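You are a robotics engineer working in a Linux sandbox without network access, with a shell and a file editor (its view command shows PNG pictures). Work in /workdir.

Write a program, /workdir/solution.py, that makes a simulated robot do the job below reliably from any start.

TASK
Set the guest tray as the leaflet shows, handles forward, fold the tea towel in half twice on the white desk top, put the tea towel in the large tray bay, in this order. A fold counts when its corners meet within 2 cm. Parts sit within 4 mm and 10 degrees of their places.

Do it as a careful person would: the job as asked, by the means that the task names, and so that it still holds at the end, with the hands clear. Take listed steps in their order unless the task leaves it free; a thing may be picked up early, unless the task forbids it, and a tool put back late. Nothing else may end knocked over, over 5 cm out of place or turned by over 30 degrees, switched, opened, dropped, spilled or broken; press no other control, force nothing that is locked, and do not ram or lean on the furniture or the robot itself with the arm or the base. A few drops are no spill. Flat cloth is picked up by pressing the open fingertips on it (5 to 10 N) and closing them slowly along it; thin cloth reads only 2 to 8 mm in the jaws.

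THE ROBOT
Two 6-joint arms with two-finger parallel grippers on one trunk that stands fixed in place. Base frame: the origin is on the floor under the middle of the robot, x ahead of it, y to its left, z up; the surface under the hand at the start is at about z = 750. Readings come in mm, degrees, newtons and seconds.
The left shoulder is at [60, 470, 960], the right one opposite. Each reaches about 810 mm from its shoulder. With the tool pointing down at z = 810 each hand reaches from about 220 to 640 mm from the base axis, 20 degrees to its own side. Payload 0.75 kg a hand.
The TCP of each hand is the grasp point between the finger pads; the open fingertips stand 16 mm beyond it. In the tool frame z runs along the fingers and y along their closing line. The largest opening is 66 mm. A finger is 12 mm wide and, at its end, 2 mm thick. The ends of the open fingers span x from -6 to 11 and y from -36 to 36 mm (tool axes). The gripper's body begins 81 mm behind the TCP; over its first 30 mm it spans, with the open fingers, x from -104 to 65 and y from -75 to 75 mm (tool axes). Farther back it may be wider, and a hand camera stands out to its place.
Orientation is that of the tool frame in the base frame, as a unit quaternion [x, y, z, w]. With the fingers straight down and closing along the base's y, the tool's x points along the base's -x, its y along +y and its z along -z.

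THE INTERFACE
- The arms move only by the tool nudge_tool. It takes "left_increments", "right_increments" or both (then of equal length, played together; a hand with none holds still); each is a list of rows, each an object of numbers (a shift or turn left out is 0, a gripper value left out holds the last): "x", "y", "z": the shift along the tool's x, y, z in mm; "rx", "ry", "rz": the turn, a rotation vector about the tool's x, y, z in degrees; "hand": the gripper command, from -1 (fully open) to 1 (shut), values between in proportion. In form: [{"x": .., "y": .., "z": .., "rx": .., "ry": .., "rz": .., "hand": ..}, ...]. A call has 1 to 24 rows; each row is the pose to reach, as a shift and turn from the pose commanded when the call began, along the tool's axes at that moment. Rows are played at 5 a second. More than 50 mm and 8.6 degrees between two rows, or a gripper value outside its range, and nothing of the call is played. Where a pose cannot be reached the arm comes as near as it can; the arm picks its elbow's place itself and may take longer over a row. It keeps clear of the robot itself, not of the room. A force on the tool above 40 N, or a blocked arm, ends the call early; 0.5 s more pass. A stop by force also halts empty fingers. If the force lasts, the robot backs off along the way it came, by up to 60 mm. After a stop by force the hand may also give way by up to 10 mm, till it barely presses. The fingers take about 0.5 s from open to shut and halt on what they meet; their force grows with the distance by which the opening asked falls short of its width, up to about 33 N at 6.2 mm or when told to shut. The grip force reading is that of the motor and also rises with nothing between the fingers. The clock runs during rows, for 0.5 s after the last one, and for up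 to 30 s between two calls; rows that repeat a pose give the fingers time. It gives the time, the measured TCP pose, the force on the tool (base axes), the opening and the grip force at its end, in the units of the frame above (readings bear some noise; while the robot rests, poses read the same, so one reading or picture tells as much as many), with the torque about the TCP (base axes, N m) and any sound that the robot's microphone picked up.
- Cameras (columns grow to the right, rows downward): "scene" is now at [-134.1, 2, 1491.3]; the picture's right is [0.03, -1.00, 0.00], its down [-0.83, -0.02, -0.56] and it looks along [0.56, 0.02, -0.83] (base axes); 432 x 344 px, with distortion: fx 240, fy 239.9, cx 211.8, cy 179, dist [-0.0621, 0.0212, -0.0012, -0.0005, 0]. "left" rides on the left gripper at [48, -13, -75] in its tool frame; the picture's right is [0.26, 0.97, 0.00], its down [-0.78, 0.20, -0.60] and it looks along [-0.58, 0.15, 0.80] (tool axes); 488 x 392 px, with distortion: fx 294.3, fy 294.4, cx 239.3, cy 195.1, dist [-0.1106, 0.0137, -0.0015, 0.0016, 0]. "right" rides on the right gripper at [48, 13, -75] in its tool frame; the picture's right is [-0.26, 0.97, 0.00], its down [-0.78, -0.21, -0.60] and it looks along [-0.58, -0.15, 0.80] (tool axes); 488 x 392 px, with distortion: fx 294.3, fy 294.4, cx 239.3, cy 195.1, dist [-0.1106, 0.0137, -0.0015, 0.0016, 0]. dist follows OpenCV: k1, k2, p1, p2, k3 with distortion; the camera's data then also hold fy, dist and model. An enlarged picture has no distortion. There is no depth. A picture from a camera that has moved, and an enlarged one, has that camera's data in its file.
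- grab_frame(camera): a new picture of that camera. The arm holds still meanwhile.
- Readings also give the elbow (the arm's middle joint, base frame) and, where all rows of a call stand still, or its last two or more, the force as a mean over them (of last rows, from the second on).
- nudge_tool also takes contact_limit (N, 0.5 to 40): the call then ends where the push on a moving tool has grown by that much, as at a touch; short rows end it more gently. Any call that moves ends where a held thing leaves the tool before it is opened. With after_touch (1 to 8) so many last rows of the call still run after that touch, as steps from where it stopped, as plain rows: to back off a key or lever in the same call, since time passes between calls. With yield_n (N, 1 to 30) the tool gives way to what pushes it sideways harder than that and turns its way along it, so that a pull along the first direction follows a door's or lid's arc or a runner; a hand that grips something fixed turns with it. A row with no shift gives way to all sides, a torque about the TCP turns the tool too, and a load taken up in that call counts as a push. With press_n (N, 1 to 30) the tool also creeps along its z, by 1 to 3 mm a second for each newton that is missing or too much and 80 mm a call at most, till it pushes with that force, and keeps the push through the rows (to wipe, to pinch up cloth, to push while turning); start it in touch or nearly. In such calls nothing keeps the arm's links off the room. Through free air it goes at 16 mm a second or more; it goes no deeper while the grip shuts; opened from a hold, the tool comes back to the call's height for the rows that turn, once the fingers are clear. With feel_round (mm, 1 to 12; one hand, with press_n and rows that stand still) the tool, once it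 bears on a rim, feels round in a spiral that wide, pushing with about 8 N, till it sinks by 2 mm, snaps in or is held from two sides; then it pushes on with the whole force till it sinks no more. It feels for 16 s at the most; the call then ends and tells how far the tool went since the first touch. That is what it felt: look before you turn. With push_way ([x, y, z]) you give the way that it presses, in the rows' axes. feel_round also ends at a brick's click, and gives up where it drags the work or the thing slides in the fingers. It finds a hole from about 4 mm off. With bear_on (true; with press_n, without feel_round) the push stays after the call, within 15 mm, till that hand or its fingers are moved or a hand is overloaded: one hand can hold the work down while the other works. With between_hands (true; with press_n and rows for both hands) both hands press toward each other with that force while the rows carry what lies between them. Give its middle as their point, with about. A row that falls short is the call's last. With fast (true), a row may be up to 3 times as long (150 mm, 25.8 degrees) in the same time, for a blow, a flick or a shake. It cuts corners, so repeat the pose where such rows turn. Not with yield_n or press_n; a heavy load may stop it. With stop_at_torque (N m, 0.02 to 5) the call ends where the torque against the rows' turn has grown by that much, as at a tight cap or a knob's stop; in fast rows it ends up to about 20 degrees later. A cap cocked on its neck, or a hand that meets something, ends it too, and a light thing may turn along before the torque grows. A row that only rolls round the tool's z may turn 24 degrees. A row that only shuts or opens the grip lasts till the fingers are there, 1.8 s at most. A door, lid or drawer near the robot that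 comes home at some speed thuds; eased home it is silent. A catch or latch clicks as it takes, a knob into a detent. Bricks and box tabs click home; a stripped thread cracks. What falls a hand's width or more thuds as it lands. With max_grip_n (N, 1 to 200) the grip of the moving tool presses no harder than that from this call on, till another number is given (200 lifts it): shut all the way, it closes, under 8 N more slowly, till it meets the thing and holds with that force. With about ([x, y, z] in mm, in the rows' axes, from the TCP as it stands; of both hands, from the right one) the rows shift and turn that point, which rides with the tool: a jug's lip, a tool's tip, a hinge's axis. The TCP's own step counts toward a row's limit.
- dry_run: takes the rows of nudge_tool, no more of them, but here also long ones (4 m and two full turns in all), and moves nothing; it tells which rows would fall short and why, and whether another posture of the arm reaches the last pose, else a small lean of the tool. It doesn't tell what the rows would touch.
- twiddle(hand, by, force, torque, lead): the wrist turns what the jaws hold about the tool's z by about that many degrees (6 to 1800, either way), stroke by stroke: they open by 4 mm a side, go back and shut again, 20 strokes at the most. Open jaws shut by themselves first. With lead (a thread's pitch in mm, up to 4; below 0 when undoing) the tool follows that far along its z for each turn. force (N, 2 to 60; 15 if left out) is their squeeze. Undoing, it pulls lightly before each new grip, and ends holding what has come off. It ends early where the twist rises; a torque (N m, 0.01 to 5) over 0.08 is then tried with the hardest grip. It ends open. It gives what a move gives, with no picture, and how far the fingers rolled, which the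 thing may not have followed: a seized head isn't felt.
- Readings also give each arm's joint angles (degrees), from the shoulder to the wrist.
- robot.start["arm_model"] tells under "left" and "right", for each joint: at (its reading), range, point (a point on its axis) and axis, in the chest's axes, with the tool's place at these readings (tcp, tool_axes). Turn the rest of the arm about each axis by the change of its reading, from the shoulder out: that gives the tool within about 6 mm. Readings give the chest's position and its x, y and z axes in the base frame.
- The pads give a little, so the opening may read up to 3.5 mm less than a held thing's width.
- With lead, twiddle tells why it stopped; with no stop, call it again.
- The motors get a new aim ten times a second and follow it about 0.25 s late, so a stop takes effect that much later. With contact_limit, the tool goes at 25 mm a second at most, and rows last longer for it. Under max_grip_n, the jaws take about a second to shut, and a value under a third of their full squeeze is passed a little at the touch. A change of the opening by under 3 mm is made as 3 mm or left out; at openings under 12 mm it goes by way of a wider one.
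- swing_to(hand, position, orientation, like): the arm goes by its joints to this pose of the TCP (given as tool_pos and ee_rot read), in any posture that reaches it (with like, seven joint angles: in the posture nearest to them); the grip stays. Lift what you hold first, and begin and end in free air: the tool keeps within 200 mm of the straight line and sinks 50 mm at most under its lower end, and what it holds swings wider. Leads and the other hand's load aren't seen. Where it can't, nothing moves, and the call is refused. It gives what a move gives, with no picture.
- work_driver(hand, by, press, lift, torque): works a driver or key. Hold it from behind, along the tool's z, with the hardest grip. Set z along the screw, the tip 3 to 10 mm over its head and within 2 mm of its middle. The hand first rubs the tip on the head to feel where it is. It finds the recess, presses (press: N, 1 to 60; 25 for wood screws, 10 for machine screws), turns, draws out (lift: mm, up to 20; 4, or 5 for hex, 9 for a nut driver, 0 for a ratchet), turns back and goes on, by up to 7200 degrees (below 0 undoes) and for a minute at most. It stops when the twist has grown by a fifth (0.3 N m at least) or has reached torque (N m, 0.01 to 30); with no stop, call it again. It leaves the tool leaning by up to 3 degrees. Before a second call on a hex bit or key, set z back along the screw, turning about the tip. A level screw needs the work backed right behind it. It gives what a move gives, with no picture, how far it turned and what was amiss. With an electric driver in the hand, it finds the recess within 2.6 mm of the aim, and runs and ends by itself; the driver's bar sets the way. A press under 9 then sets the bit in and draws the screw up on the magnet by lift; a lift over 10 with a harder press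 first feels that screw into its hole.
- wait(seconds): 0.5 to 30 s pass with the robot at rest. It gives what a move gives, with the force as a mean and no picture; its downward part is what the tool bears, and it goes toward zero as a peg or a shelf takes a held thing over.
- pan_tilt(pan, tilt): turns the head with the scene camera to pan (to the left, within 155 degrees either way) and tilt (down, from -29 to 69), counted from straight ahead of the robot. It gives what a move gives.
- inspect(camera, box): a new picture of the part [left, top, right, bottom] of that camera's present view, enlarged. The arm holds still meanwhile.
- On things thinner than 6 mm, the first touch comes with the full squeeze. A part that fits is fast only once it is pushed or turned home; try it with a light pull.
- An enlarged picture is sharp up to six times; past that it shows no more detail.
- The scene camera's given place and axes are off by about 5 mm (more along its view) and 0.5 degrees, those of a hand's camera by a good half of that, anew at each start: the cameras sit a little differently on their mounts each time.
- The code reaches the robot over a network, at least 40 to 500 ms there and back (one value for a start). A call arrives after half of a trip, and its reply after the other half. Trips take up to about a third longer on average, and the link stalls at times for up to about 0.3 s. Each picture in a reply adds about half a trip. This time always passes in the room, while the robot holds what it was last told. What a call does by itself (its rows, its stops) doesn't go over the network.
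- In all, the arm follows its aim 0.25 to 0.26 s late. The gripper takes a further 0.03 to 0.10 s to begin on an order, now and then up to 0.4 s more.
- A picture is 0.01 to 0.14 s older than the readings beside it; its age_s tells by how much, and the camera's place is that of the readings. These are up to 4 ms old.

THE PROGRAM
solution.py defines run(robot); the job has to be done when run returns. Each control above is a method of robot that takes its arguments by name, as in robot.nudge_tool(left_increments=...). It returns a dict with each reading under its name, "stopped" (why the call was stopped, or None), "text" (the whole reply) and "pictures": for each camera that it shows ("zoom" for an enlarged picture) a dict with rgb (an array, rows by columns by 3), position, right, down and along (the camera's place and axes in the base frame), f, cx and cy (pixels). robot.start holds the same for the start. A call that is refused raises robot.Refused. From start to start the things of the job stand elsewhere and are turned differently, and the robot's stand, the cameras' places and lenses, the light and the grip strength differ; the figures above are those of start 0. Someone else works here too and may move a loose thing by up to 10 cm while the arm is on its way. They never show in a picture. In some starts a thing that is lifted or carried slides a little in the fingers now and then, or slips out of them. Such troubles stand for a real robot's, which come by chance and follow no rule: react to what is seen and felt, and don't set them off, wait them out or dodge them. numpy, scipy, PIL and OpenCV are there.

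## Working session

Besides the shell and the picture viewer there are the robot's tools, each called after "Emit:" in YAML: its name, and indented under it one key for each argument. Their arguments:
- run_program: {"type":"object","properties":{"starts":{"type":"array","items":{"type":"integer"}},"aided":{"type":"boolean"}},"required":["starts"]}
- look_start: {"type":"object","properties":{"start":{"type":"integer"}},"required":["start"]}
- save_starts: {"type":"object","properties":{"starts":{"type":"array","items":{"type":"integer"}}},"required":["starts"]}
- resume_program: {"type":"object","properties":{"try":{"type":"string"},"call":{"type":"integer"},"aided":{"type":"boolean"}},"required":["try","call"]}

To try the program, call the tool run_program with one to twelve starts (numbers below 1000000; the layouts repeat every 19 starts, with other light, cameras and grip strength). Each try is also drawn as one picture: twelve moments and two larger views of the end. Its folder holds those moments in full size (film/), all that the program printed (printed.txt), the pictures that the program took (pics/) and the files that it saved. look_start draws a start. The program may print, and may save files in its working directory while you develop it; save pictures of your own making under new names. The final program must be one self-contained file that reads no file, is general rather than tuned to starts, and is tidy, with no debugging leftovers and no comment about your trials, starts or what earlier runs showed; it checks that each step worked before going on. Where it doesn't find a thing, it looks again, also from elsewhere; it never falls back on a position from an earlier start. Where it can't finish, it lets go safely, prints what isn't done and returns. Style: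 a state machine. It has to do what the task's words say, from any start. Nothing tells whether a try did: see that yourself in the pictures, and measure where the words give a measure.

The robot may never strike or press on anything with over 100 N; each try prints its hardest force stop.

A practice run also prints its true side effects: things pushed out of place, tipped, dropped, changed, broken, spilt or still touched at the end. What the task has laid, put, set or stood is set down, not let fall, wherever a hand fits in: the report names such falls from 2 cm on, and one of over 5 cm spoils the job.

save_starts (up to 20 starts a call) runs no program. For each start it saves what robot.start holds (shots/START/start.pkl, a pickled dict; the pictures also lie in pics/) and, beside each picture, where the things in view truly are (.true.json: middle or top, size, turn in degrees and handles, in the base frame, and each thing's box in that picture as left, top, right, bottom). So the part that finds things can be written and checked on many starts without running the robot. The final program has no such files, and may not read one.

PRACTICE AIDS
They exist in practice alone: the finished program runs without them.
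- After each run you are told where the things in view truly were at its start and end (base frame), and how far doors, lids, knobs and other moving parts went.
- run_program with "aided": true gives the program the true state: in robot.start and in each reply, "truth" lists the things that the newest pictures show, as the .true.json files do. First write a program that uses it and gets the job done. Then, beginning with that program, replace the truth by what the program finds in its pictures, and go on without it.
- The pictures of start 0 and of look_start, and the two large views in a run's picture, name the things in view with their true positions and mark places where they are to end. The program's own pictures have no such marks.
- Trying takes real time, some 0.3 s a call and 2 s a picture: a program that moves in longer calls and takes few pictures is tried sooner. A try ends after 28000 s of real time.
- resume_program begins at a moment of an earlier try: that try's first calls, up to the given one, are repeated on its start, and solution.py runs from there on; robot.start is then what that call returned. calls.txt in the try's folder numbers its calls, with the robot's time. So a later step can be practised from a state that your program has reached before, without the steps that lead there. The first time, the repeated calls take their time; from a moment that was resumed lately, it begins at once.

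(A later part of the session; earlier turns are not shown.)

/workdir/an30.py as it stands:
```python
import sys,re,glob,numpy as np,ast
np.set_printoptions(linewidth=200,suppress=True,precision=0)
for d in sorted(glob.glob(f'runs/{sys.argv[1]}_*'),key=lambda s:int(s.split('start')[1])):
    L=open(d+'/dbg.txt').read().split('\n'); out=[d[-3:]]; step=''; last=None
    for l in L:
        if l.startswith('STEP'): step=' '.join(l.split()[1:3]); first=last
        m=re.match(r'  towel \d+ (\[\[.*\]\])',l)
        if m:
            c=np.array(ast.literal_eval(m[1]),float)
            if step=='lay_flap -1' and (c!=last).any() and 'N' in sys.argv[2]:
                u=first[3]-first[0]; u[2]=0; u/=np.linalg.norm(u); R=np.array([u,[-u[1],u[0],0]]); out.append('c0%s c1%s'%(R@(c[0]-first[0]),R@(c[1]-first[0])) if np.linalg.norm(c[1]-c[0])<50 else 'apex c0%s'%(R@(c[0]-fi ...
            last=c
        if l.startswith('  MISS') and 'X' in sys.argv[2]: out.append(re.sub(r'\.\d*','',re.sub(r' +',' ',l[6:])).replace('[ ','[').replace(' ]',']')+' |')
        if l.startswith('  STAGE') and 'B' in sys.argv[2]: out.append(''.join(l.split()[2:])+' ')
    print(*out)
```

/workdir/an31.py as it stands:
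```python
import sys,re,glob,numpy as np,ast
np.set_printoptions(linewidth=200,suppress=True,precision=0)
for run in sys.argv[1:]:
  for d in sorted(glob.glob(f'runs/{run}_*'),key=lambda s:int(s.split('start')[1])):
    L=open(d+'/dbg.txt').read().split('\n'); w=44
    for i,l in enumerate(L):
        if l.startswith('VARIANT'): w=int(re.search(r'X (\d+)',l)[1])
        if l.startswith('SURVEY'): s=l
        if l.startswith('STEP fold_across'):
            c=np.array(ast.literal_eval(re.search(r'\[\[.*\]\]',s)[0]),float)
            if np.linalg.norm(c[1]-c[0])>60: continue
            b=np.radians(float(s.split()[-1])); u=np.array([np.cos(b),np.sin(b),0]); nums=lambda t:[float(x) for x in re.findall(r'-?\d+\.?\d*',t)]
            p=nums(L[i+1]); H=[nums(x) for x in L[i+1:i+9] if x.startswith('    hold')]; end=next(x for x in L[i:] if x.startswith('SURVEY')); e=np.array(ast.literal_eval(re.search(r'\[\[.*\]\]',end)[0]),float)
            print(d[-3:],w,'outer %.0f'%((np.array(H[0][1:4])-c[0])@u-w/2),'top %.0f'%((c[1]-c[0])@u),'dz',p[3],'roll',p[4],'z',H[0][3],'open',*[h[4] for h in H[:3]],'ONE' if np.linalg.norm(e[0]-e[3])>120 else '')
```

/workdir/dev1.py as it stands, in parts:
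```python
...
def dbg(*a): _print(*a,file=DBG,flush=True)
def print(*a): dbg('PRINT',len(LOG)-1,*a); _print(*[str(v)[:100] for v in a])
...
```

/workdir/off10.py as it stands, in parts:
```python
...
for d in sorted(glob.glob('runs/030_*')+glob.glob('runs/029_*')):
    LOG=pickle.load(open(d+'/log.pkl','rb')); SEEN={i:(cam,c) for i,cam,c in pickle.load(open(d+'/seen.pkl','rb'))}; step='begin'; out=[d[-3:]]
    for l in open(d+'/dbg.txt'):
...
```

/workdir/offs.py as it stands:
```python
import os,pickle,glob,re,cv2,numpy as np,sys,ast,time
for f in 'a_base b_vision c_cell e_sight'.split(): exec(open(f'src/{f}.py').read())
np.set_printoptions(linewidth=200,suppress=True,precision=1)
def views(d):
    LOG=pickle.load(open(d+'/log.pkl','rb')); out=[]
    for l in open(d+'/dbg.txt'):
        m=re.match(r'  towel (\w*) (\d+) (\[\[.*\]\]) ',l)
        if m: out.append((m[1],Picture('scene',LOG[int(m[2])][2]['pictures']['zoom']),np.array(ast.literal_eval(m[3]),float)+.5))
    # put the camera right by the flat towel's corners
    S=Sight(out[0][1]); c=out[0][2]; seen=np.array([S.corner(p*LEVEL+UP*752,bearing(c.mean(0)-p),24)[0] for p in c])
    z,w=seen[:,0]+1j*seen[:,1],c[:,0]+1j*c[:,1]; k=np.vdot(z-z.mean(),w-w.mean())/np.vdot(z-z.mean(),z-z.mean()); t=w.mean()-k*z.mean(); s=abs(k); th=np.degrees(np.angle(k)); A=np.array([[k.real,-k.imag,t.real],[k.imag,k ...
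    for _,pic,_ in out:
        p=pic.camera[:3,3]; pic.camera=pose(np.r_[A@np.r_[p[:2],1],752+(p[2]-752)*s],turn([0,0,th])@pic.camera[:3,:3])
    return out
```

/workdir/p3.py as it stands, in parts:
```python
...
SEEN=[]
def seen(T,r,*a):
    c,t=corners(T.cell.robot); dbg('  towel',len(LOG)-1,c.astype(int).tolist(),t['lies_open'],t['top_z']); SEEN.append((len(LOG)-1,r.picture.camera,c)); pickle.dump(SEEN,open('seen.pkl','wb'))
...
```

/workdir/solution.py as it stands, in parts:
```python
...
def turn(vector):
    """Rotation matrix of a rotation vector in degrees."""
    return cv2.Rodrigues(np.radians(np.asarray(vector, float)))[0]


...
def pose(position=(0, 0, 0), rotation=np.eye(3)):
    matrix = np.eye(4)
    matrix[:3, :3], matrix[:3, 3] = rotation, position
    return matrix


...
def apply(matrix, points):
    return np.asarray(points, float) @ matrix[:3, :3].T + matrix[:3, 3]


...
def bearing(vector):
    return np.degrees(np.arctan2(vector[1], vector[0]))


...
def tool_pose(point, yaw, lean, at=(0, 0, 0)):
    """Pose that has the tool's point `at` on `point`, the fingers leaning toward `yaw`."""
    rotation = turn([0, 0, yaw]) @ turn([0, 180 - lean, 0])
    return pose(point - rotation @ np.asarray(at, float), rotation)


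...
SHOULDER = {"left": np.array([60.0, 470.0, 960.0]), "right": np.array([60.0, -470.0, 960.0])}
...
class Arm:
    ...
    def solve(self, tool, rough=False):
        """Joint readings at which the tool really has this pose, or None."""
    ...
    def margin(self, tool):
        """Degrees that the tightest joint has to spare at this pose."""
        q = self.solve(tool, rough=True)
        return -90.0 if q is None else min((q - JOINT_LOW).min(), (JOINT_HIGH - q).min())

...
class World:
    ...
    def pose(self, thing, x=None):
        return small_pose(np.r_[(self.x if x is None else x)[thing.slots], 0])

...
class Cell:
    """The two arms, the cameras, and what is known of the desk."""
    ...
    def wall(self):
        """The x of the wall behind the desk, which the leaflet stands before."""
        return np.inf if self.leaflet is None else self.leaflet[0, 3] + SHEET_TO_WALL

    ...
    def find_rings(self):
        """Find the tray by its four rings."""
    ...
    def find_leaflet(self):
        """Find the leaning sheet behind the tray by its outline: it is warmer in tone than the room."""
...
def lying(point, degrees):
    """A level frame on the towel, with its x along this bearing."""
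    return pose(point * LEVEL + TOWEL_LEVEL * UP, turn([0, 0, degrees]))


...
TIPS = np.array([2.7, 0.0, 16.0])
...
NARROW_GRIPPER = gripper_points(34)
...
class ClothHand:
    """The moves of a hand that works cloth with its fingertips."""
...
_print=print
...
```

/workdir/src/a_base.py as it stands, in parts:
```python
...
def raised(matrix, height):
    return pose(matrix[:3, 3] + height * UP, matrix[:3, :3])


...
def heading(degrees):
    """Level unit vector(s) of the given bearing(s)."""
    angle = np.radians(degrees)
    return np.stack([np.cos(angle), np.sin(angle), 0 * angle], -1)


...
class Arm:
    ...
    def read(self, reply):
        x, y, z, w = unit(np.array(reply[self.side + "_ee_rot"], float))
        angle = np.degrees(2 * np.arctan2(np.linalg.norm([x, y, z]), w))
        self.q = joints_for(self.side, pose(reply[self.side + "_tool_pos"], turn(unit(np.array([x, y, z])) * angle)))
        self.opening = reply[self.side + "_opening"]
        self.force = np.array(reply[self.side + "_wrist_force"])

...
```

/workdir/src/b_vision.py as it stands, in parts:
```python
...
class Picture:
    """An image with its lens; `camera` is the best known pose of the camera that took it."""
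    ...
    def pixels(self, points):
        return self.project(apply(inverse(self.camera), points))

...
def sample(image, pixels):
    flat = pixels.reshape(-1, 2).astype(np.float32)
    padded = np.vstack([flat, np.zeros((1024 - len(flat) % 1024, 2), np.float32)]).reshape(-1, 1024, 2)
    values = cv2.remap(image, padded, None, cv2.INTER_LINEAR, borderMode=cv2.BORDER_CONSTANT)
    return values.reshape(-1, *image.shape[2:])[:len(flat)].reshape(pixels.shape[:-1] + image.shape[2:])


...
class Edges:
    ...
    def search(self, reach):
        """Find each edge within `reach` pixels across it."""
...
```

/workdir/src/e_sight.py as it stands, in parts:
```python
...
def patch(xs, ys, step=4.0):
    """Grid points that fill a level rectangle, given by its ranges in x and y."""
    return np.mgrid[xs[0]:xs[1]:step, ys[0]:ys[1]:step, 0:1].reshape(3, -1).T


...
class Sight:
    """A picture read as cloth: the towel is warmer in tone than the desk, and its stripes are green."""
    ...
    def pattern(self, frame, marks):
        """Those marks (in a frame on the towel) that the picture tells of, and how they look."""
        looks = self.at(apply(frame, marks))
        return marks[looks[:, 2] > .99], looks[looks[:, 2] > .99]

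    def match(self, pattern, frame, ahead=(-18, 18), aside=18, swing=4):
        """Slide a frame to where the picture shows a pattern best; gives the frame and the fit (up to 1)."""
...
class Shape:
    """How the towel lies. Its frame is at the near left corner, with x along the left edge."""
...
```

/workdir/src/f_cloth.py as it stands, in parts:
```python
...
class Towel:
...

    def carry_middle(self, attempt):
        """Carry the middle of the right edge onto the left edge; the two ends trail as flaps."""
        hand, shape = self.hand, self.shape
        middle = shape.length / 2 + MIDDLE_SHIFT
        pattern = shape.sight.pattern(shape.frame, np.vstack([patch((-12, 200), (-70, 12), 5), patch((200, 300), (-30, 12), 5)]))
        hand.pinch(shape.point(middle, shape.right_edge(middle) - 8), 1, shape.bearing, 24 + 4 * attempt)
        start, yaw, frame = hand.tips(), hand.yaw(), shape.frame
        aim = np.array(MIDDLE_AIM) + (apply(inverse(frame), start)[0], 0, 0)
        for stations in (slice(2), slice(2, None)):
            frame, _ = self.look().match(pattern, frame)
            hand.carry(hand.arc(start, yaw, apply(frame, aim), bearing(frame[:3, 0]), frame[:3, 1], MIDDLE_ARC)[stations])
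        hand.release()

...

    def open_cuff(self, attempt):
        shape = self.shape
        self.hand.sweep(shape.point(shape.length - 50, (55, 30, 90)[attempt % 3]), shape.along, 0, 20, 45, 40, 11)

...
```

```bash
cd /workdir; python3 cmp4.py 032; python3 an31.py 032; python3 an30.py 032 B; python3 sv2.py 032 X,B
```

```text
361/0 4 N -4 B 110 | sl 409x300/1.00 M/2.2 -200,-187 N/2.5 (7,-12) F/1.8 (19,-6)(6,-13) X/7.8 (45,-2)(33,-6)(7,-12)=45/45 fit.95,.92 B/4.0 (38,0)(34,2)(3,-10)=38/38
362/1 10 N -4 B 160 | M/2.0 -208,-184 N/1.8 (6,-11) F/2.0 (9,-9)(-11,4) X/3.4 (0,12)(-3,8)(-6,11)=13/17 fit.89,.89 B/4.3 (-11,18)(-11,14)(-14,16)=21/24
364/3 4 N 4 B 230 | M/2.4 -207,-192 N/2.2 (2,-13) F/1.7 (15,-5)(3,-15) X/3.2 !did_not_get_both_plies (0,-30)(-8,14) X/3.1 (-24,35)(6,13)(-11,20)=42/44 fit.87,.69 cuff (-19,34)(5,15)(-11,21)=39/39 fit.87,.78 cuff (-18,33)(5,15)(-11,21)=37/38 fit.87,.78 cuff (-17,34)(5,15)(-11,21)=37/38 fit.88,.78 B/6.1 (29,29)(52,4)(30,18)=52/52
366/5 10 N 4 B 110 | M/2.2 -212,-183 N/2.4 (7,-6) F/2.4 (10,-4)(-6,-11) X/3.8 (8,-9)(12,-10)(0,-1)=15/22 fit.87,.86 B/4.3 (-1,-3)(3,-8)(-10,0)=15/19
367/6 4 N -4 B 160 | M/2.0 -203,-184 N/2.4 (0,-13) F/1.7 !_towel_is_out_of_reach (0,-13)(-166,-183) F/1.7 !_towel_is_out_of_reach (0,-13)(-168,-179) F/1.7 !_towel_is_out_of_reach (0,-13)(-172,-181) F/1.7 !_towel_is_out_of_reach (0,-13)(-176,-180) !ar_corner_did_not_work
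368/7 10 N -4 B 230 | M/2.3 -211,-174 N/1.7 (2,-18) F/2.0 (13,-11)(3,-10) X/3.3 (9,6)(2,-6)(3,-11)=17/18 fit.89,.79 cuff (9,6)(2,-6)(3,-11)=17/18 fit.89,.79 cuff (9,6)(2,-6)(3,-11)=17/18 fit.89,.79 cuff (9,6)(2,-6)(3,-11)=17/18 fit.89,.80 B/4.0 (33,14)(25,-4)(9,-1)=35/35
369/8 4 N 4 B 110 | sl 409x300/1.00 M/2.2 -204,-191 N/1.9 (11,-12) F/2.2 (20,-6)(2,-13) X/3.1 (16,-7)(5,-10)(6,-12)=17/21 fit.91,.91 B/6.2 (0,3)(0,-10)(2,-9)=13/18
370/9 10 N 4 B 160 | sl 411x301/1.00 M/2.3 -208,-178 N/2.0 (7,-10) F !_fingers_hold_no_cloth (7,-10)(-151,-177) F/2.0 (17,-3)(6,-9) X/8.6 !did_not_get_both_plies (15,-1)(4,-8) X/4.7 (16,2)(7,-2)(7,-9)=16/17 fit.94,.94 B/6.6 (-10,17)(-4,2)(1,-3)=22/23
373/12 4 N -4 B 230 | M/2.2 -205,-190 N/1.4 (3,-11) F/1.8 (13,-5)(-2,-12) X/3.5 (14,-4)(9,-8)(3,-10)=15/20 fit.88,.89 B/4.6 (25,8)(19,-8)(-1,3)=26/27
375/14 10 N -4 B 110 | M/2.5 -209,-178 N/2.5 (5,-14) F/1.8 (13,-8)(2,-1) X/4.2 (2,0)(2,-9)(0,0)=9/16 fit.90,.90 B/6.2 (-4,3)(-2,-7)(-4,2)=10/15
376/15 4 N 4 B 160 | M/2.0 -202,-187 N/1.7 (7,-9) F/2.0 (18,-1)(-2,-12) X/3.1 (11,-24)(-1,-21)(-2,-9)=26/28 fit.91,.87 B/6.5 (-6,-4)(-6,-15)(-3,-3)=16/16
379/18 10 N 4 B 230 | M/2.3 -211,-179 N/2.0 (8,-10) F/2.0 (16,-4)(7,-9) X/2.0 !did_not_get_both_plies (9,-4)(3,-6) X/3.5 (10,-3)(9,-6)(2,-4)=11/19 fit.81,.78 cuff (10,-3)(9,-6)(2,-4)=11/19 fit.81,.78 cuff (10,-3)(9,-6)(2,-4)=11/19 fit.81,.78 cuff (12,-1)(8,-5)(2,-4)=11/14 fit.81,.84 B/4.3 (36,13)(29,-4)(8,2)=38/38
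361 (36,-23)(25,-21)(0,-14)  (35,-25)(23,-22)(-1,-15)  (35,-23)(33,-19)(-1,-12)  (35,-16)(32,-12)(-1,-10) 
362 (14,-1)(6,6)(8,9)  (16,-4)(8,8)(11,10)  (13,10)(5,16)(7,19)  (-2,21)(-3,18)(-4,21) 
364 (23,-32)(5,-14)(13,-20)  (19,-35)(3,-15)(9,-22)  (20,-36)(4,-14)(11,-22)  (41,5)(43,-29)(35,-4) 
366 (0,-8)(3,-13)(-3,0)  (1,-8)(3,-14)(-1,1)  (-1,-3)(-1,-9)(-7,3)  (-2,-2)(0,-9)(-9,4) 
367
368 (9,-33)(-5,-15)(-3,-12)  (14,-34)(-3,-16)(-1,-11)  (14,-33)(-3,-16)(0,-13)  (36,1)(21,-14)(8,-5) 
369 (5,-5)(-2,-12)(-2,-13)  (5,-5)(-4,-11)(-2,-14)  (3,0)(-5,-8)(-3,-9)  (0,2)(-5,-9)(-2,-9) 
370 (11,1)(1,-4)(-2,-10)  (13,0)(3,-2)(-2,-8)  (13,12)(1,4)(-3,-3)  (0,20)(-2,4)(-1,-3) 
373 (15,-28)(2,-13)(7,-14)  (10,-28)(-1,-11)(3,-14)  (10,-29)(-1,-11)(3,-15)  (26,-6)(12,-16)(1,3) 
375 (1,0)(-2,-10)(1,0)  (2,1)(-2,-9)(1,1)  (-1,6)(-5,-4)(-2,5)  (-2,5)(-5,-6)(-3,3) 
376 (-2,-18)(-15,-15)(-3,-8)  (-3,-17)(-16,-11)(-3,-7)  (-2,-5)(-15,-7)(-2,-3)  (-7,-1)(-12,-11)(-4,-1) 
379 (14,-22)(3,-7)(4,-6)  (14,-27)(4,-8)(3,-8)  (14,-26)(4,-7)(3,-8)  (38,-7)(23,-18)(8,-2) Traceback (most recent call last):
  File "/workdir/an31.py", line 7, in <module>
    if l.startswith('VARIANT'): w=int(re.search(r'X (\d+)',l)[1])
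                                      ~~~~~~~~~~~~~~~~~~~~~~~^^^
TypeError: 'NoneType' object is not subscriptable
```

View /workdir/v/a.png

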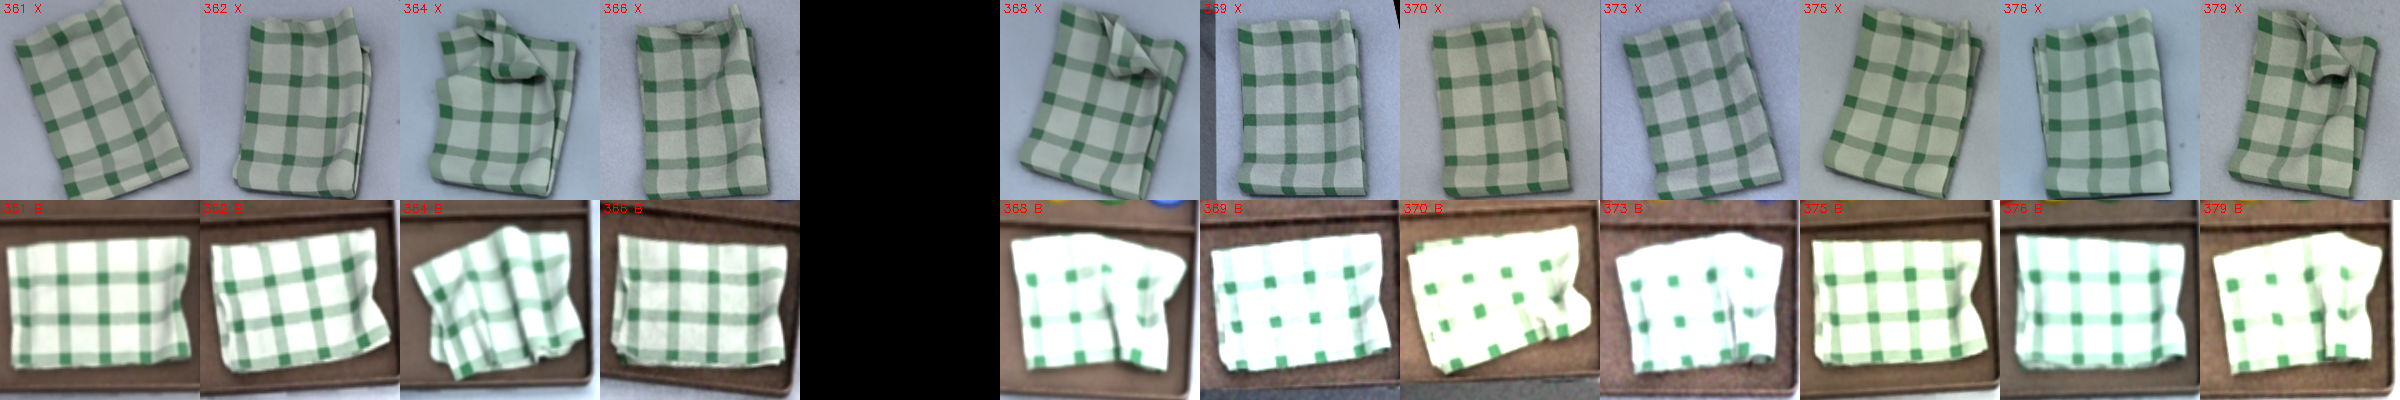

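```bash
cd /workdir && sed -i "s/w=int(re.search(r'X (\\\\d+)',l)\[1\])/w=int((re.search(r'X (\\\\d+)',l) or [0,39])[1])/" an31.py; python3 an31.py 032; python3 an30.py 032 X; grep -A12 "STEP lay_flap 1" runs/032_start367/dbg.txt | head -14
```

```text
361 39 outer 0 top 19 dz -0.5 roll 1.4 z 752.2 open 7.8 3.5 3.5 
362 39 outer -5 top 9 dz -0.6 roll 1.6 z 752.3 open 3.4 3.4 3.4 
364 39 outer -2 top 14 dz -0.2 roll 1.9 z 752.5 open 3.2 2.4 ONE
364 39 outer -5 top -1 dz -1.6 roll 1.8 z 751.9 open 3.1 2.7 2.7 
366 39 outer 1 top 10 dz -2.1 roll 1.9 z 751.4 open 3.8 3.1 3.1 
368 39 outer 3 top 13 dz -0.9 roll 1.4 z 752.0 open 3.3 3.3 3.3 
369 39 outer 4 top 20 dz -1.7 roll 2.0 z 751.5 open 3.1 3.1 3.1 
370 39 outer -3 top 17 dz -0.8 roll 1.4 z 752.4 open 8.6 7.8 ONE
370 39 outer 1 top 15 dz -0.7 roll 1.9 z 752.1 open 4.7 3.1 3.1 
373 39 outer -1 top 13 dz -1.8 roll 2.0 z 751.9 open 3.5 3.4 3.4 
375 39 outer -4 top 13 dz -0.3 roll 1.3 z 752.5 open 4.2 3.5 3.5 
376 39 outer 3 top 18 dz -1.2 roll 1.8 z 751.7 open 3.1 3.1 3.1 
379 39 outer -3 top 16 dz -0.3 roll 1.4 z 752.6 open 2.0 ONE
379 39 outer -0 top 9 dz -1.4 roll 1.3 z 751.9 open 3.5 3.5 3.5 
361  [-7 6] true [-42 -56] c3 [-26 -7] |  [-1 -1] true [-25 -64] c3 [-36 -9] |
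362  [-0 -7] true [-68 -18] c3 [7 -15] |  [-2 -2] true [-68 -15] c3 [5 -14] |
364  [-6 -5] true [-49 22] c3 [6 -30] |  [-2 0] true [-46 26] c3 [9 -31] |
366  [-7 3] true [-51 -11] c3 [-3 0] |  [0 1] true [-46 -14] c3 [-0 2] |
367
368  [4 -7] true [-61 -23] c3 [-3 -1] |  [-2 3] true [-68 -20] c3 [-3 -0] |
369  [0 2] true [-59 -29] c3 [-4 5] |
370  [10 -0] true [-71 -35] c3 [0 -5] |  [3 1] true [-84 -32] c3 [0 -6] |
373  [-5 2] true [-51 -19] c3 [-4 -3] |
375  [-3 -2] true [-55 -8] c3 [7 -2] |
376  [3 7] true [-80 -64] c3 [13 -3] |  [4 -1] true [-81 -72] c3 [11 -3] |
379  [0 2] true [-61 -18] c3 [4 -5] |
STEP lay_flap 1 0
    pressed 64 [1.2 0.2 1.4] roll 0.5
    hold 65 [527.5 334.  752.5] 1.7
    closed 1.7
PRINT 65 lay_far_flap: a place on the towel is out of reach
  towel 69 [[304, 550, 751], [302, 537, 759], [517, 327, 760], [712, 478, 752]] 0.52 774.0
  towel 70 [[304, 550, 751], [302, 537, 759], [517, 327, 760], [712, 478, 752]] 0.52 774.0
SURVEY 70 [[304, 550, 751], [302, 537, 759], [517, 327, 760], [712, 478, 752]] 425x181/0.83 at [296.3 554.2] -10
STEP lay_flap 1 1
    pressed 78 [ 0.8 -0.8  1.4] roll 0.5
    hold 79 [526.1 335.8 752.6] 1.7
    closed 1.7
PRINT 79 lay_far_flap: a place on the towel is out of reach
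  towel 83 [[304, 550, 751], [302, 537, 759], [515, 330, 763], [712, 477, 752]] 0.52 774.0
```

```bash
cd /workdir && grep -A16 "STEP fold_across" runs/032_start361/dbg.txt | cut -c1-150; grep SURVEY runs/032_start361/dbg.txt | tail -3; S=0.6 python3 sv2.py 032 X,C 364 368 379 366
```

```text
STEP fold_across 0
    pressed 89 [-0.2  0.1 -0.5] roll 1.4
    hold 90 [325.2 427.8 752.2] 7.8
    closed 7.8
    hold 91 [327.  434.  824.7] 3.5
    hold 92 [348.7 434.9 967.7] 3.5
  towel 93 [[330, 424, 939], [301, 466, 961], [559, 576, 752], [549, 585, 752]] 0.33 983.0
    match [-128.6   -1.5] 1.2 fit 0.74
    hold 94 [462.8 478.7 869. ] 3.5
  towel 95 [[443, 469, 838], [413, 510, 864], [559, 576, 752], [549, 585, 752]] 0.27 883.0
    match [25.2 39.1] -5.5 fit 0.62
    hold 96 [568.9 525.6 767.5] 3.5
  towel 97 [[525, 520, 755], [524, 565, 776], [562, 577, 751], [551, 586, 752]] 0.24 781.0
    match [7.3 6.6] -7.8 fit 0.92
  MISS [-7.3  6.6] true [-42.6 -56.7] c3 [-26.4  -7.8]
    hold 98 [472.4 475.  867.8] 3.5
  towel 99 [[451, 464, 840], [430, 510, 855], [562, 577, 752], [551, 586, 752]] 0.24 882.0
SURVEY 83 [[283, 486, 752], [303, 487, 760], [683, 612, 752], [673, 622, 752]] 416x152/0.97 at [282.2 488.8] 20
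SURVEY 107 [[598, 602, 758], [588, 594, 751], [566, 579, 751], [555, 588, 751]] 225x155/0.98 at [391. 532.] 21
SURVEY 128 [[272, 129, 762], [270, 125, 756], [282, 94, 757], [272, 91, 756]] BAY
```

View /workdir/v/a.png

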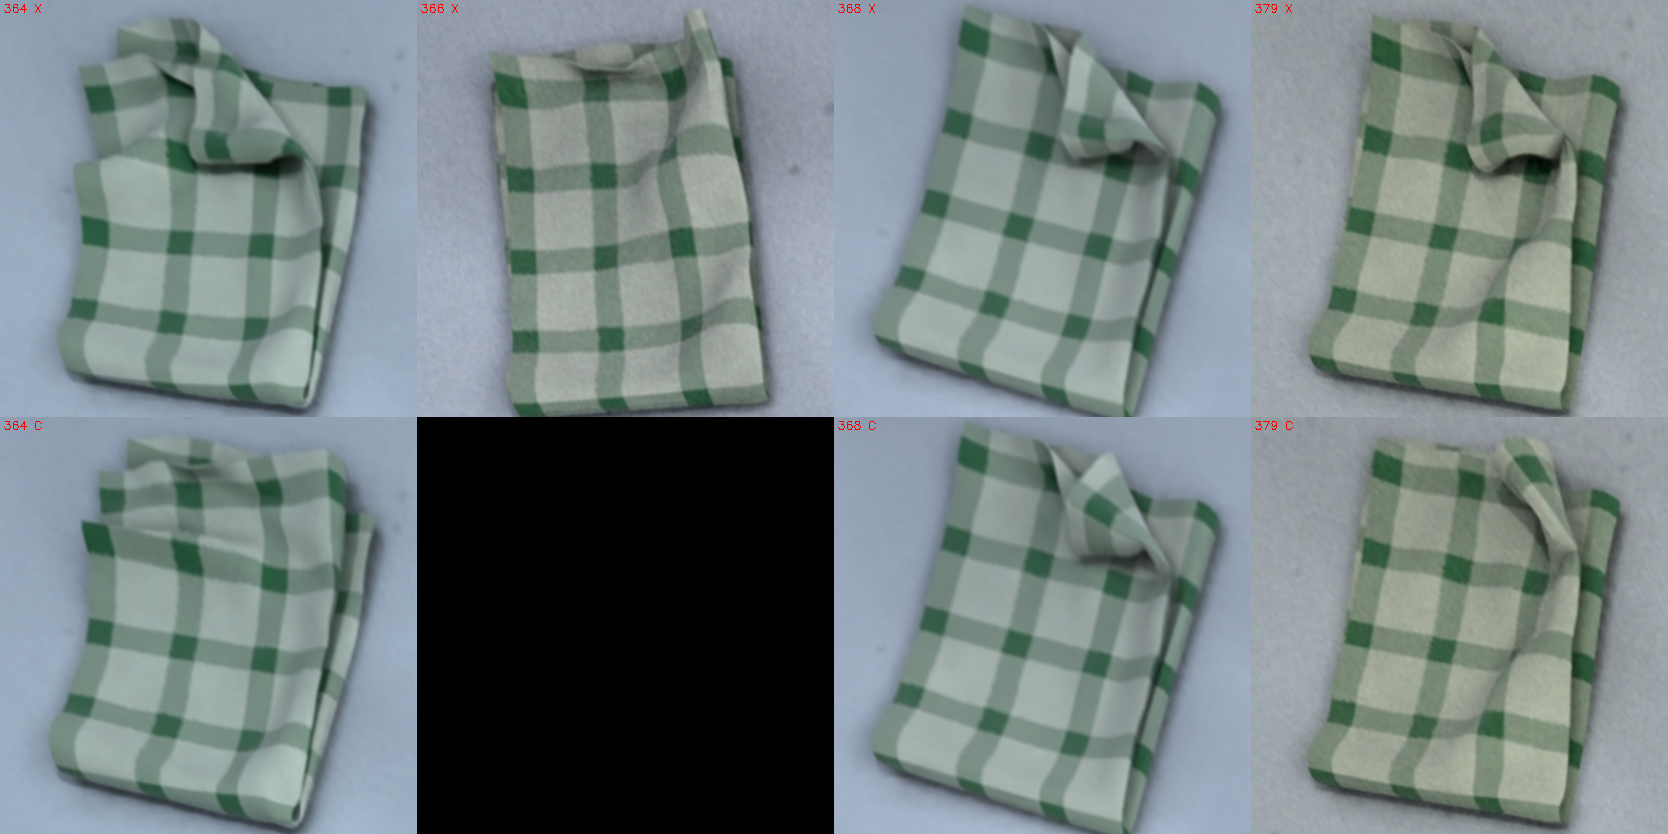

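```bash
cd /workdir && cat > an32.py <<'EOF'
import sys,re,glob,numpy as np,ast
nums=lambda t:[float(x) for x in re.findall(r'-?\d+\.?\d*(?:e[-+]\d+)?',t)]
def F(x,y,a): a=np.radians(a); return np.array([[np.cos(a),-np.sin(a),x],[np.sin(a),np.cos(a),y],[0,0,1]])
for run in sys.argv[1:]:
  for d in sorted(glob.glob(f'runs/{run}_*'),key=lambda s:int(s.split('start')[1])):
    L=open(d+'/dbg.txt').read().split('\n')
    for i,l in enumerate(L):
        if l.startswith('SURVEY'): s=l
        if l.startswith('STEP fold_across'):
            c=np.array(ast.literal_eval(re.search(r'\[\[.*\]\]',s)[0]),float); fr=F(*nums(s.split(' at ')[1])); c3=np.linalg.inv(fr)@np.r_[c[3,:2],1]; length=float(s.split(']] ')[1].split('x')[0]); out=[d[-3:],'c3 (%.0f,%.0f)'%(c3[0]-length,c3[1])]
            for j in range(i+1,len(L)):
                if L[j].startswith(('SURVEY','PRINT')): break
                if L[j].startswith('  towel'): now=np.array(ast.literal_eval(re.search(r'\[\[.*\]\]',L[j])[0]),float)
                if L[j].startswith('    match') and not L[j+1].startswith('  MISS'):
                    x,y,a,fit=nums(L[j]); fr=fr@F(x,y,a); e=np.linalg.inv(fr)@np.r_[now[3,:2],1]-c3; out.append('| %.2f %4.1f (%d,%d)'%(fit,a,round(e[0]),round(e[1])))
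            if len(out)>2: print(*out)
EOF
python3 an32.py 030 031 032
```

```text
323 c3 (-1,-19) | 0.76 -2.3 (1,1) | 0.68 -0.5 (0,1) | 0.65 -3.5 (-10,2)
324 c3 (-0,-12) | 0.98 -0.8 (1,-1) | 0.83 -0.5 (0,-1) | 0.79 -0.5 (0,0)
325 c3 (-0,3) | 0.97  1.8 (0,-2) | 0.82 -0.5 (-1,-2) | 0.83 -0.8 (0,-1)
326 c3 (-14,3) | 0.96  1.3 (1,0) | 0.93 -0.5 (1,1) | 0.80  1.3 (3,1) | 0.86  1.0 (2,0)
328 c3 (-4,-9) | 0.96  1.0 (2,0) | 0.79 -0.5 (1,0) | 0.70 -0.5 (0,0)
330 c3 (-7,-2) | 0.95  4.5 (1,-1) | 0.91 -0.7 (1,0)
331 c3 (-2,-14) | 0.94  0.7 (1,0) | 0.79 -0.5 (1,0)
332 c3 (16,-17) | 0.97 -1.2 (-1,0) | 0.81 -0.5 (-1,0) | 0.76 -0.0 (-1,1)
334 c3 (0,-4) | 0.87  3.3 (0,1) | 0.75 -2.5 (-4,3) | 0.76  2.5 (0,1) | 0.78  0.3 (1,0)
335 c3 (1,-21) | 0.90  0.3 (1,-1) | 0.76 -0.7 (0,0) | 0.69 -0.5 (0,0)
338 c3 (-8,-5) | 0.87  1.5 (3,0) | 0.73  0.5 (4,0)
339 c3 (-8,0) | 0.84  6.7 (1,2) | 0.73 -2.0 (-2,6) | 0.70  0.0 (-1,8) | 0.72 -0.5 (-1,9)
342 c3 (-4,-3) | 0.83  6.0 (6,-5) | 0.75 -0.5 (5,-4)
343 c3 (-5,-20) | 0.96  0.5 (4,0) | 0.82 -0.8 (2,1) | 0.77  0.5 (3,1)
345 c3 (-17,-19) | 0.95  6.7 (7,-3) | 0.92 -0.5 (7,-4)
347 c3 (-7,3) | 0.97  4.7 (8,-4) | 0.86 -0.5 (6,-4)
349 c3 (-1,-7) | 0.90  4.5 (0,0) | 0.83  0.5 (0,0)
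350 c3 (-11,-7) | 0.96  3.5 (4,-1) | 0.80 -0.5 (4,-1)
351 c3 (-7,-5) | 0.92  5.2 (10,-6) | 0.81 -0.5 (9,-5)
354 c3 (-0,-11) | 0.91 -1.0 (4,-3) | 0.71 -1.2 (2,-1) | 0.68  0.5 (4,-2)
356 c3 (4,-25) | 0.97  1.7 (3,2) | 0.90 -0.5 (2,3)
357 c3 (2,-27) | 0.91 -0.5 (4,-1) | 0.75 -0.5 (3,0) | 0.71 -0.5 (3,0)
360 c3 (4,-18) | 0.91  5.3 (9,-8) | 0.88 -0.5 (8,-8) | 0.85  0.3 (7,-9) | 0.90  0.3 (8,-8)
361 c3 (-3,-8) | 0.74  1.2 (-1,1) | 0.62 -5.5 (-23,-1) | 0.64 -5.3 (-35,-3)
362 c3 (-11,-17) | 0.96 -1.5 (5,-1) | 0.78 -0.5 (4,1) | 0.83 -0.5 (4,-1)
364 c3 (0,-29) | 0.96  4.8 (4,-4) | 0.90 -0.5 (4,-3) | 0.85  0.2 (3,-3)
366 c3 (-19,-0) | 0.95  1.8 (4,-1) | 0.80 -0.5 (4,0) | 0.72  0.3 (4,0)
368 c3 (-15,-3) | 0.96  1.7 (3,1) | 0.92 -0.2 (2,1) | 0.91 -0.5 (3,1)
369 c3 (-22,2) | 0.92  1.2 (2,2) | 0.77 -0.0 (3,2)
370 c3 (-9,-7) | 0.96  1.0 (0,1) | 0.77 -0.0 (0,1) | 0.77 -0.0 (1,1)
373 c3 (-10,-7) | 0.82 -0.8 (1,3) | 0.65 -2.5 (-3,4)
375 c3 (-5,1) | 0.97  0.5 (4,-3) | 0.93 -0.5 (3,-3)
376 c3 (-18,-5) | 0.90  2.3 (6,0) | 0.79 -0.5 (5,0) | 0.74  2.0 (6,2)
379 c3 (-3,-8) | 0.94  1.0 (3,-1) | 0.88 -0.5 (2,-1)
```

```bash
cd /workdir && cat offs.py; cat > sv4.py <<'EOF'
# sv4.py RUN [starts]: last top_miss picture and the survey after the second fold, true corners marked
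exec(open('offs.py').read())
cols=[]; run=sys.argv[1]; S=float(os.environ.get('S',1.)); H=260
for d in sorted(glob.glob(f'runs/{run}_*'),key=lambda s:int(s.split('start')[1])):
    n=d.split('start')[1]
    if sys.argv[2:] and n not in sys.argv[2:]: continue
    LOG=pickle.load(open(d+'/log.pkl','rb')); SEEN={i:(cam,c) for i,cam,c in pickle.load(open(d+'/seen.pkl','rb'))}; ims=[]; a=b=None; step=''
    for l in open(d+'/dbg.txt'):
        if l.startswith('STEP'): step=l.split()[1]
        if l.startswith('  towel'): last=int(l.split()[1])
        if l.startswith('  MISS'): a=last
        if l.startswith('SURVEY') and step=='fold_across': b=last; bear=float(l.split()[-1])
    if a is None: continue
    m=SEEN[b][1][3]-80*heading(bear)-70*heading(bear+90)
    for i in (a,b):
        pic=Picture('scene',LOG[i][2]['pictures']['zoom']); pic.camera,c=SEEN[i]
        s,t=np.meshgrid(np.arange(H/2,-H/2,-S),np.arange(110,-110,-S),indexing='ij'); pts=m+s[...,None]*heading(bear)+t[...,None]*heading(bear+90); pts[...,2]=758
        rgb=sample(pic.rgb,pic.pixels(pts)); im=np.clip(rgb*150/np.median(rgb),0,255).astype(np.uint8)[:,:,::-1].copy(); cv2.putText(im,n,(3,12),0,.4,(0,0,255),1)
        for j,p in enumerate(c):
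            o=pic.camera[:3,3]; p=o+(p-o)*(758-o[2])/(p[2]-o[2]); q=(int((110-(p-m)@heading(bear+90))/S),int((H/2-(p-m)@heading(bear))/S)); cv2.circle(im,q,2,[(0,0,255),(255,0,0),(0,160,255),(255,0,255)][j],-1)
        ims.append(im)
    cols.append(np.vstack(ims))
cv2.imwrite('v/a.png',np.hstack(cols))
EOF
python3 sv4.py 032 362 366 369 370 373 375 376 379
```

```text
import os,pickle,glob,re,cv2,numpy as np,sys,ast,time
for f in 'a_base b_vision c_cell e_sight'.split(): exec(open(f'src/{f}.py').read())
np.set_printoptions(linewidth=200,suppress=True,precision=1)
def views(d):
    LOG=pickle.load(open(d+'/log.pkl','rb')); out=[]
    for l in open(d+'/dbg.txt'):
        m=re.match(r'  towel (\w*) (\d+) (\[\[.*\]\]) ',l)
        if m: out.append((m[1],Picture('scene',LOG[int(m[2])][2]['pictures']['zoom']),np.array(ast.literal_eval(m[3]),float)+.5))
    # put the camera right by the flat towel's corners
    S=Sight(out[0][1]); c=out[0][2]; seen=np.array([S.corner(p*LEVEL+UP*752,bearing(c.mean(0)-p),24)[0] for p in c])
    z,w=seen[:,0]+1j*seen[:,1],c[:,0]+1j*c[:,1]; k=np.vdot(z-z.mean(),w-w.mean())/np.vdot(z-z.mean(),z-z.mean()); t=w.mean()-k*z.mean(); s=abs(k); th=np.degrees(np.angle(k)); A=np.array([[k.real,-k.imag,t.real],[k.imag,k.real,t.imag]])
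    for _,pic,_ in out:
        p=pic.camera[:3,3]; pic.camera=pose(np.r_[A@np.r_[p[:2],1],752+(p[2]-752)*s],turn([0,0,th])@pic.camera[:3,:3])
    return out
```

View /workdir/v/a.png

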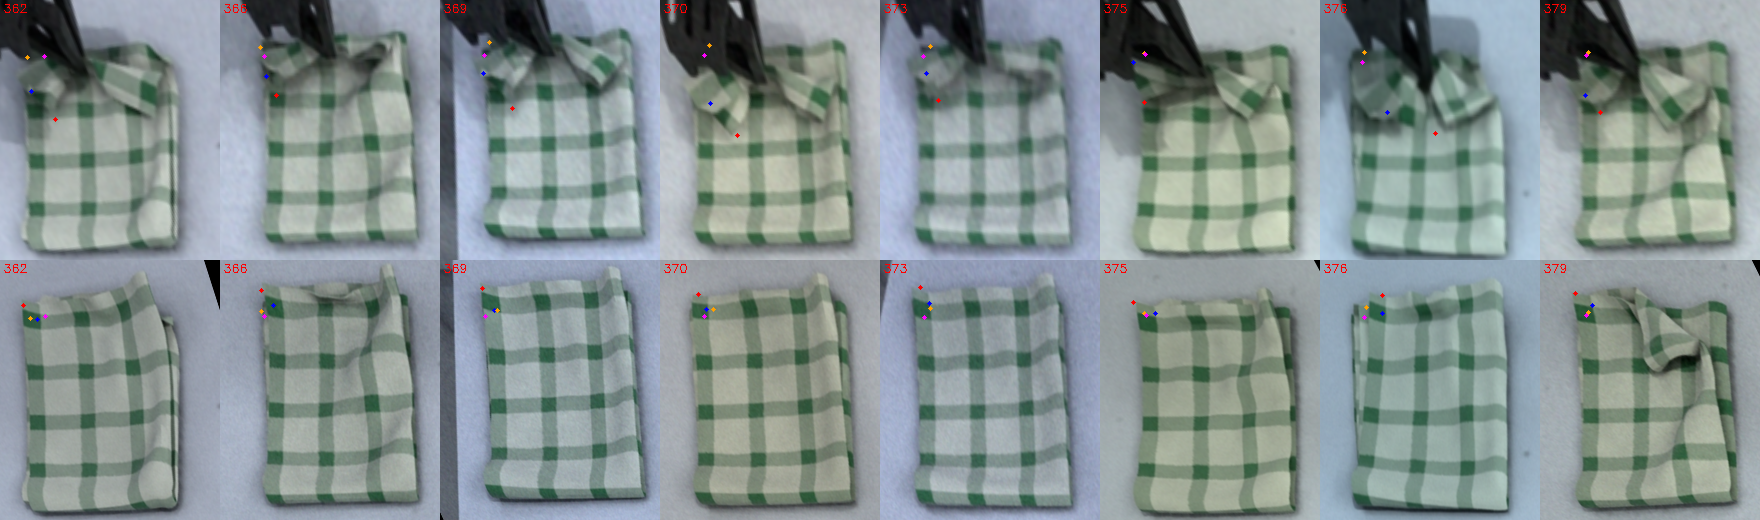

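```bash
cd /workdir && cat > /tmp/t6.py <<'EOF'
import pickle,numpy as np,os
os.makedirs('/tmp/sm/start367',exist_ok=True); code=open('/workdir/solution.py').read(); LOG=pickle.load(open('/workdir/runs/032_start367/log.pkl','rb'))
os.chdir('/tmp/sm/start367'); G={}; exec(compile(code,'sol','exec'),G); log=LOG; globals().update(G)
class R: start=log[0][2]
c=Cell(R); z=[r for n,_,r in log if n=='inspect']; it=iter(z); R.inspect=lambda **k:next(it)
c.find_rings(); c.find_leaflet(); _print(c.leaflet[:3,3],c.wall())
H=ClothHand(c,c.arms['left']); fr=lying(np.array([296.3,554.2,0]),-10); end=apply(fr,(425,-22,17)); _print(end)
for toward in (None,-20,20):
  for lean in range(0,60,8):
    tw=bearing(end-SHOULDER['left']) if toward is None else toward
    rot=turn(-lean*heading(tw+90))@tool_pose(end,-52,0)[:3,:3]; tool=pose(end-rot@TIPS,rot); q=H.arm.solve(tool); P=apply(tool,NARROW_GRIPPER)
    _print(tw,lean,q,H.arm.margin(tool),P[:,0].max(),NARROW_GRIPPER[P[:,0].argmax()])
EOF
python3 /tmp/t6.py
```

```text
[557.8 -89.3 750. ] 729.8316915232574
[711.  458.7 770. ]
-0.9914302400266234 0 None -90.0 797.9904048861451 [-104.   27.  -84.]
-0.9914302400266234 8 None -90.0 783.2177136682986 [-104.   27.  -84.]
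-0.9914302400266234 16 [-1.2 65.7 34.3  0.1 64.1 50.8] 0.3496919505879674 767.0176268373995 [-104.   27.  -84.]
-0.9914302400266234 24 [-1.2 57.1 53.5  0.1 45.4 50.7] 8.922202042384981 749.7054606562854 [-104.   27.  -84.]
-0.9914302400266234 32 [-1.2 52.4 65.8  0.2 29.7 50.6] 13.560836673172119 731.6181767473747 [-104.   27.  -84.]
-0.9914302400266234 40 [-1.2 49.9 75.   0.6 15.1 50.3] 1.1194035724050746 725.5142256817485 [-3.  19.5 16. ]
-0.9914302400266234 48 [-1.2 49.  81.9  9.5  1.1 41.3] -12.90544920219433 723.6980759527789 [-3.  19.5 16. ]
-0.9914302400266234 56 [  -1.2   49.5   87.   179.    12.5 -128.2] -59.025917355487906 721.6378610652187 [-3.  19.5 16. ]
-20 0 None -90.0 797.9904048861451 [-104.   27.  -84.]
-20 8 None -90.0 783.9540625957784 [-104.   27.  -84.]
-20 16 [ 0.7 67.4 30.7 -6.1 67.  54.3] -1.4037481435523205 768.2742243580707 [-104.   27.  -84.]
-20 24 [  1.7  58.5  50.6 -11.5  49.   59.5] 7.503239903920999 751.2560803887673 [-104.   27.  -84.]
-20 32 [  2.7  53.9  62.7 -20.8  35.2  68.8] 12.078251858503961 733.2308695023786 [-104.   27.  -84.]
-20 40 [  3.7  51.5  71.6 -38.9  24.3  87. ] 10.336788556984196 726.564040326409 [-3.  19.5 16. ]
-20 48 [  4.7  50.6  78.3 -72.7  19.  120.9] 5.019306297625949 725.1827662056847 [-3.  19.5 16. ]
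-20 56 [   5.7   51.2   83.  -108.5   22.2  156.9] 8.249965410169636 723.6158681344931 [-3.  19.5 16. ]
20 0 None -90.0 797.9904048861451 [-104.   27.  -84.]
20 8 None -90.0 784.3760497848889 [-104.   27.  -84.]
20 16 [-3.2 68.  29.6  6.7 67.7 47. ] -1.9859864998099397 769.9539596138796 [-104.   27.  -84.]
20 24 [-4.4 59.  49.7 12.7 49.9 41.3] 7.016443169972618 755.0048439534119 [-104.   27.  -84.]
20 32 [-5.5 54.5 61.8 22.6 36.5 31.5] 11.538290210394791 739.8196703354492 [-104.   27.  -84.]
20 40 [-6.6 52.1 70.6 40.7 26.2 13.3] 12.23744196467312 725.4340964350376 [-3.  19.5 16. ]
20 48 [ -7.7  51.3  77.1  71.4  21.4 -17.5] 7.404911582559517 723.5847539371551 [-3.  19.5 16. ]
20 56 [ -8.8  51.9  81.7 103.6  24.2 -49.9] 10.222983416038801 721.4868856361219 [-3.  19.5 16. ]
```

```bash
cd /workdir && cat > off12.py <<'EOF'
exec(open('offs.py').read())
ims=[]
for run in sys.argv[1:]:
  for d in sorted(glob.glob(f'runs/{run}_*'),key=lambda s:int(s.split('start')[1])):
    n=d.split('start')[1]; LOG=pickle.load(open(d+'/log.pkl','rb')); SEEN={i:(cam,c) for i,cam,c in pickle.load(open(d+'/seen.pkl','rb'))}; step=''
    def shape(i): pic=Picture('scene',LOG[i][2]['pictures']['zoom']); pic.camera=SEEN[i][0]; return Shape(Sight(pic))
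    for l in open(d+'/dbg.txt'):
        if l.startswith('STEP'):
            step=l.split()[1]
            if step=='carry_middle': flat=shape(last)
        if l.startswith('SURVEY'):
            last=int(l.split()[1])
            if step in('fold_across','open_cuff') and 'BAY' not in l:
                s=shape(last); c=SEEN[last][1]
                if s.length>270 or max(np.linalg.norm(a-b) for a in c for b in c)>80: continue
                fr=raised(s.frame,10)@pose((s.length-10,0,0),turn([0,180,0])); pat=lambda *a:flat.sight.pattern(flat.frame,patch(*a))
                fr,body=s.sight.match(pat((55,175),(-125,-12)),fr,(-24,24),16,6)
                f=[s.sight.match(pat((6,56),a,3),fr,(-8,8),8,4)[1] for a in((-66,-6),(-130,-75))]
                t,u=np.meshgrid(np.arange(20,-170,-1.6),np.arange(-30,100,1.6)); rgb=sample(s.sight.picture.rgb,s.sight.picture.pixels(apply(fr,np.stack([u,t,0*t],-1))))
                im=np.clip(rgb*150/np.median(rgb),0,255).astype(np.uint8)[:,:,::-1].copy(); cv2.putText(im,'%s %.2f %.2f'%(n,*f),(1,78),0,.4,(0,0,255),1); ims.append((min(f),im))
ims=[i for _,i in sorted(ims,key=lambda p:p[0])]; ims+=[0*ims[0]]*(-len(ims)%12)
cv2.imwrite('v/a.png',np.vstack([np.hstack(ims[k:k+12]) for k in range(0,len(ims),12)]))
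EOF
OMP_NUM_THREADS=1 python3 off12.py 030 031 032
```

```text
(no output)
```

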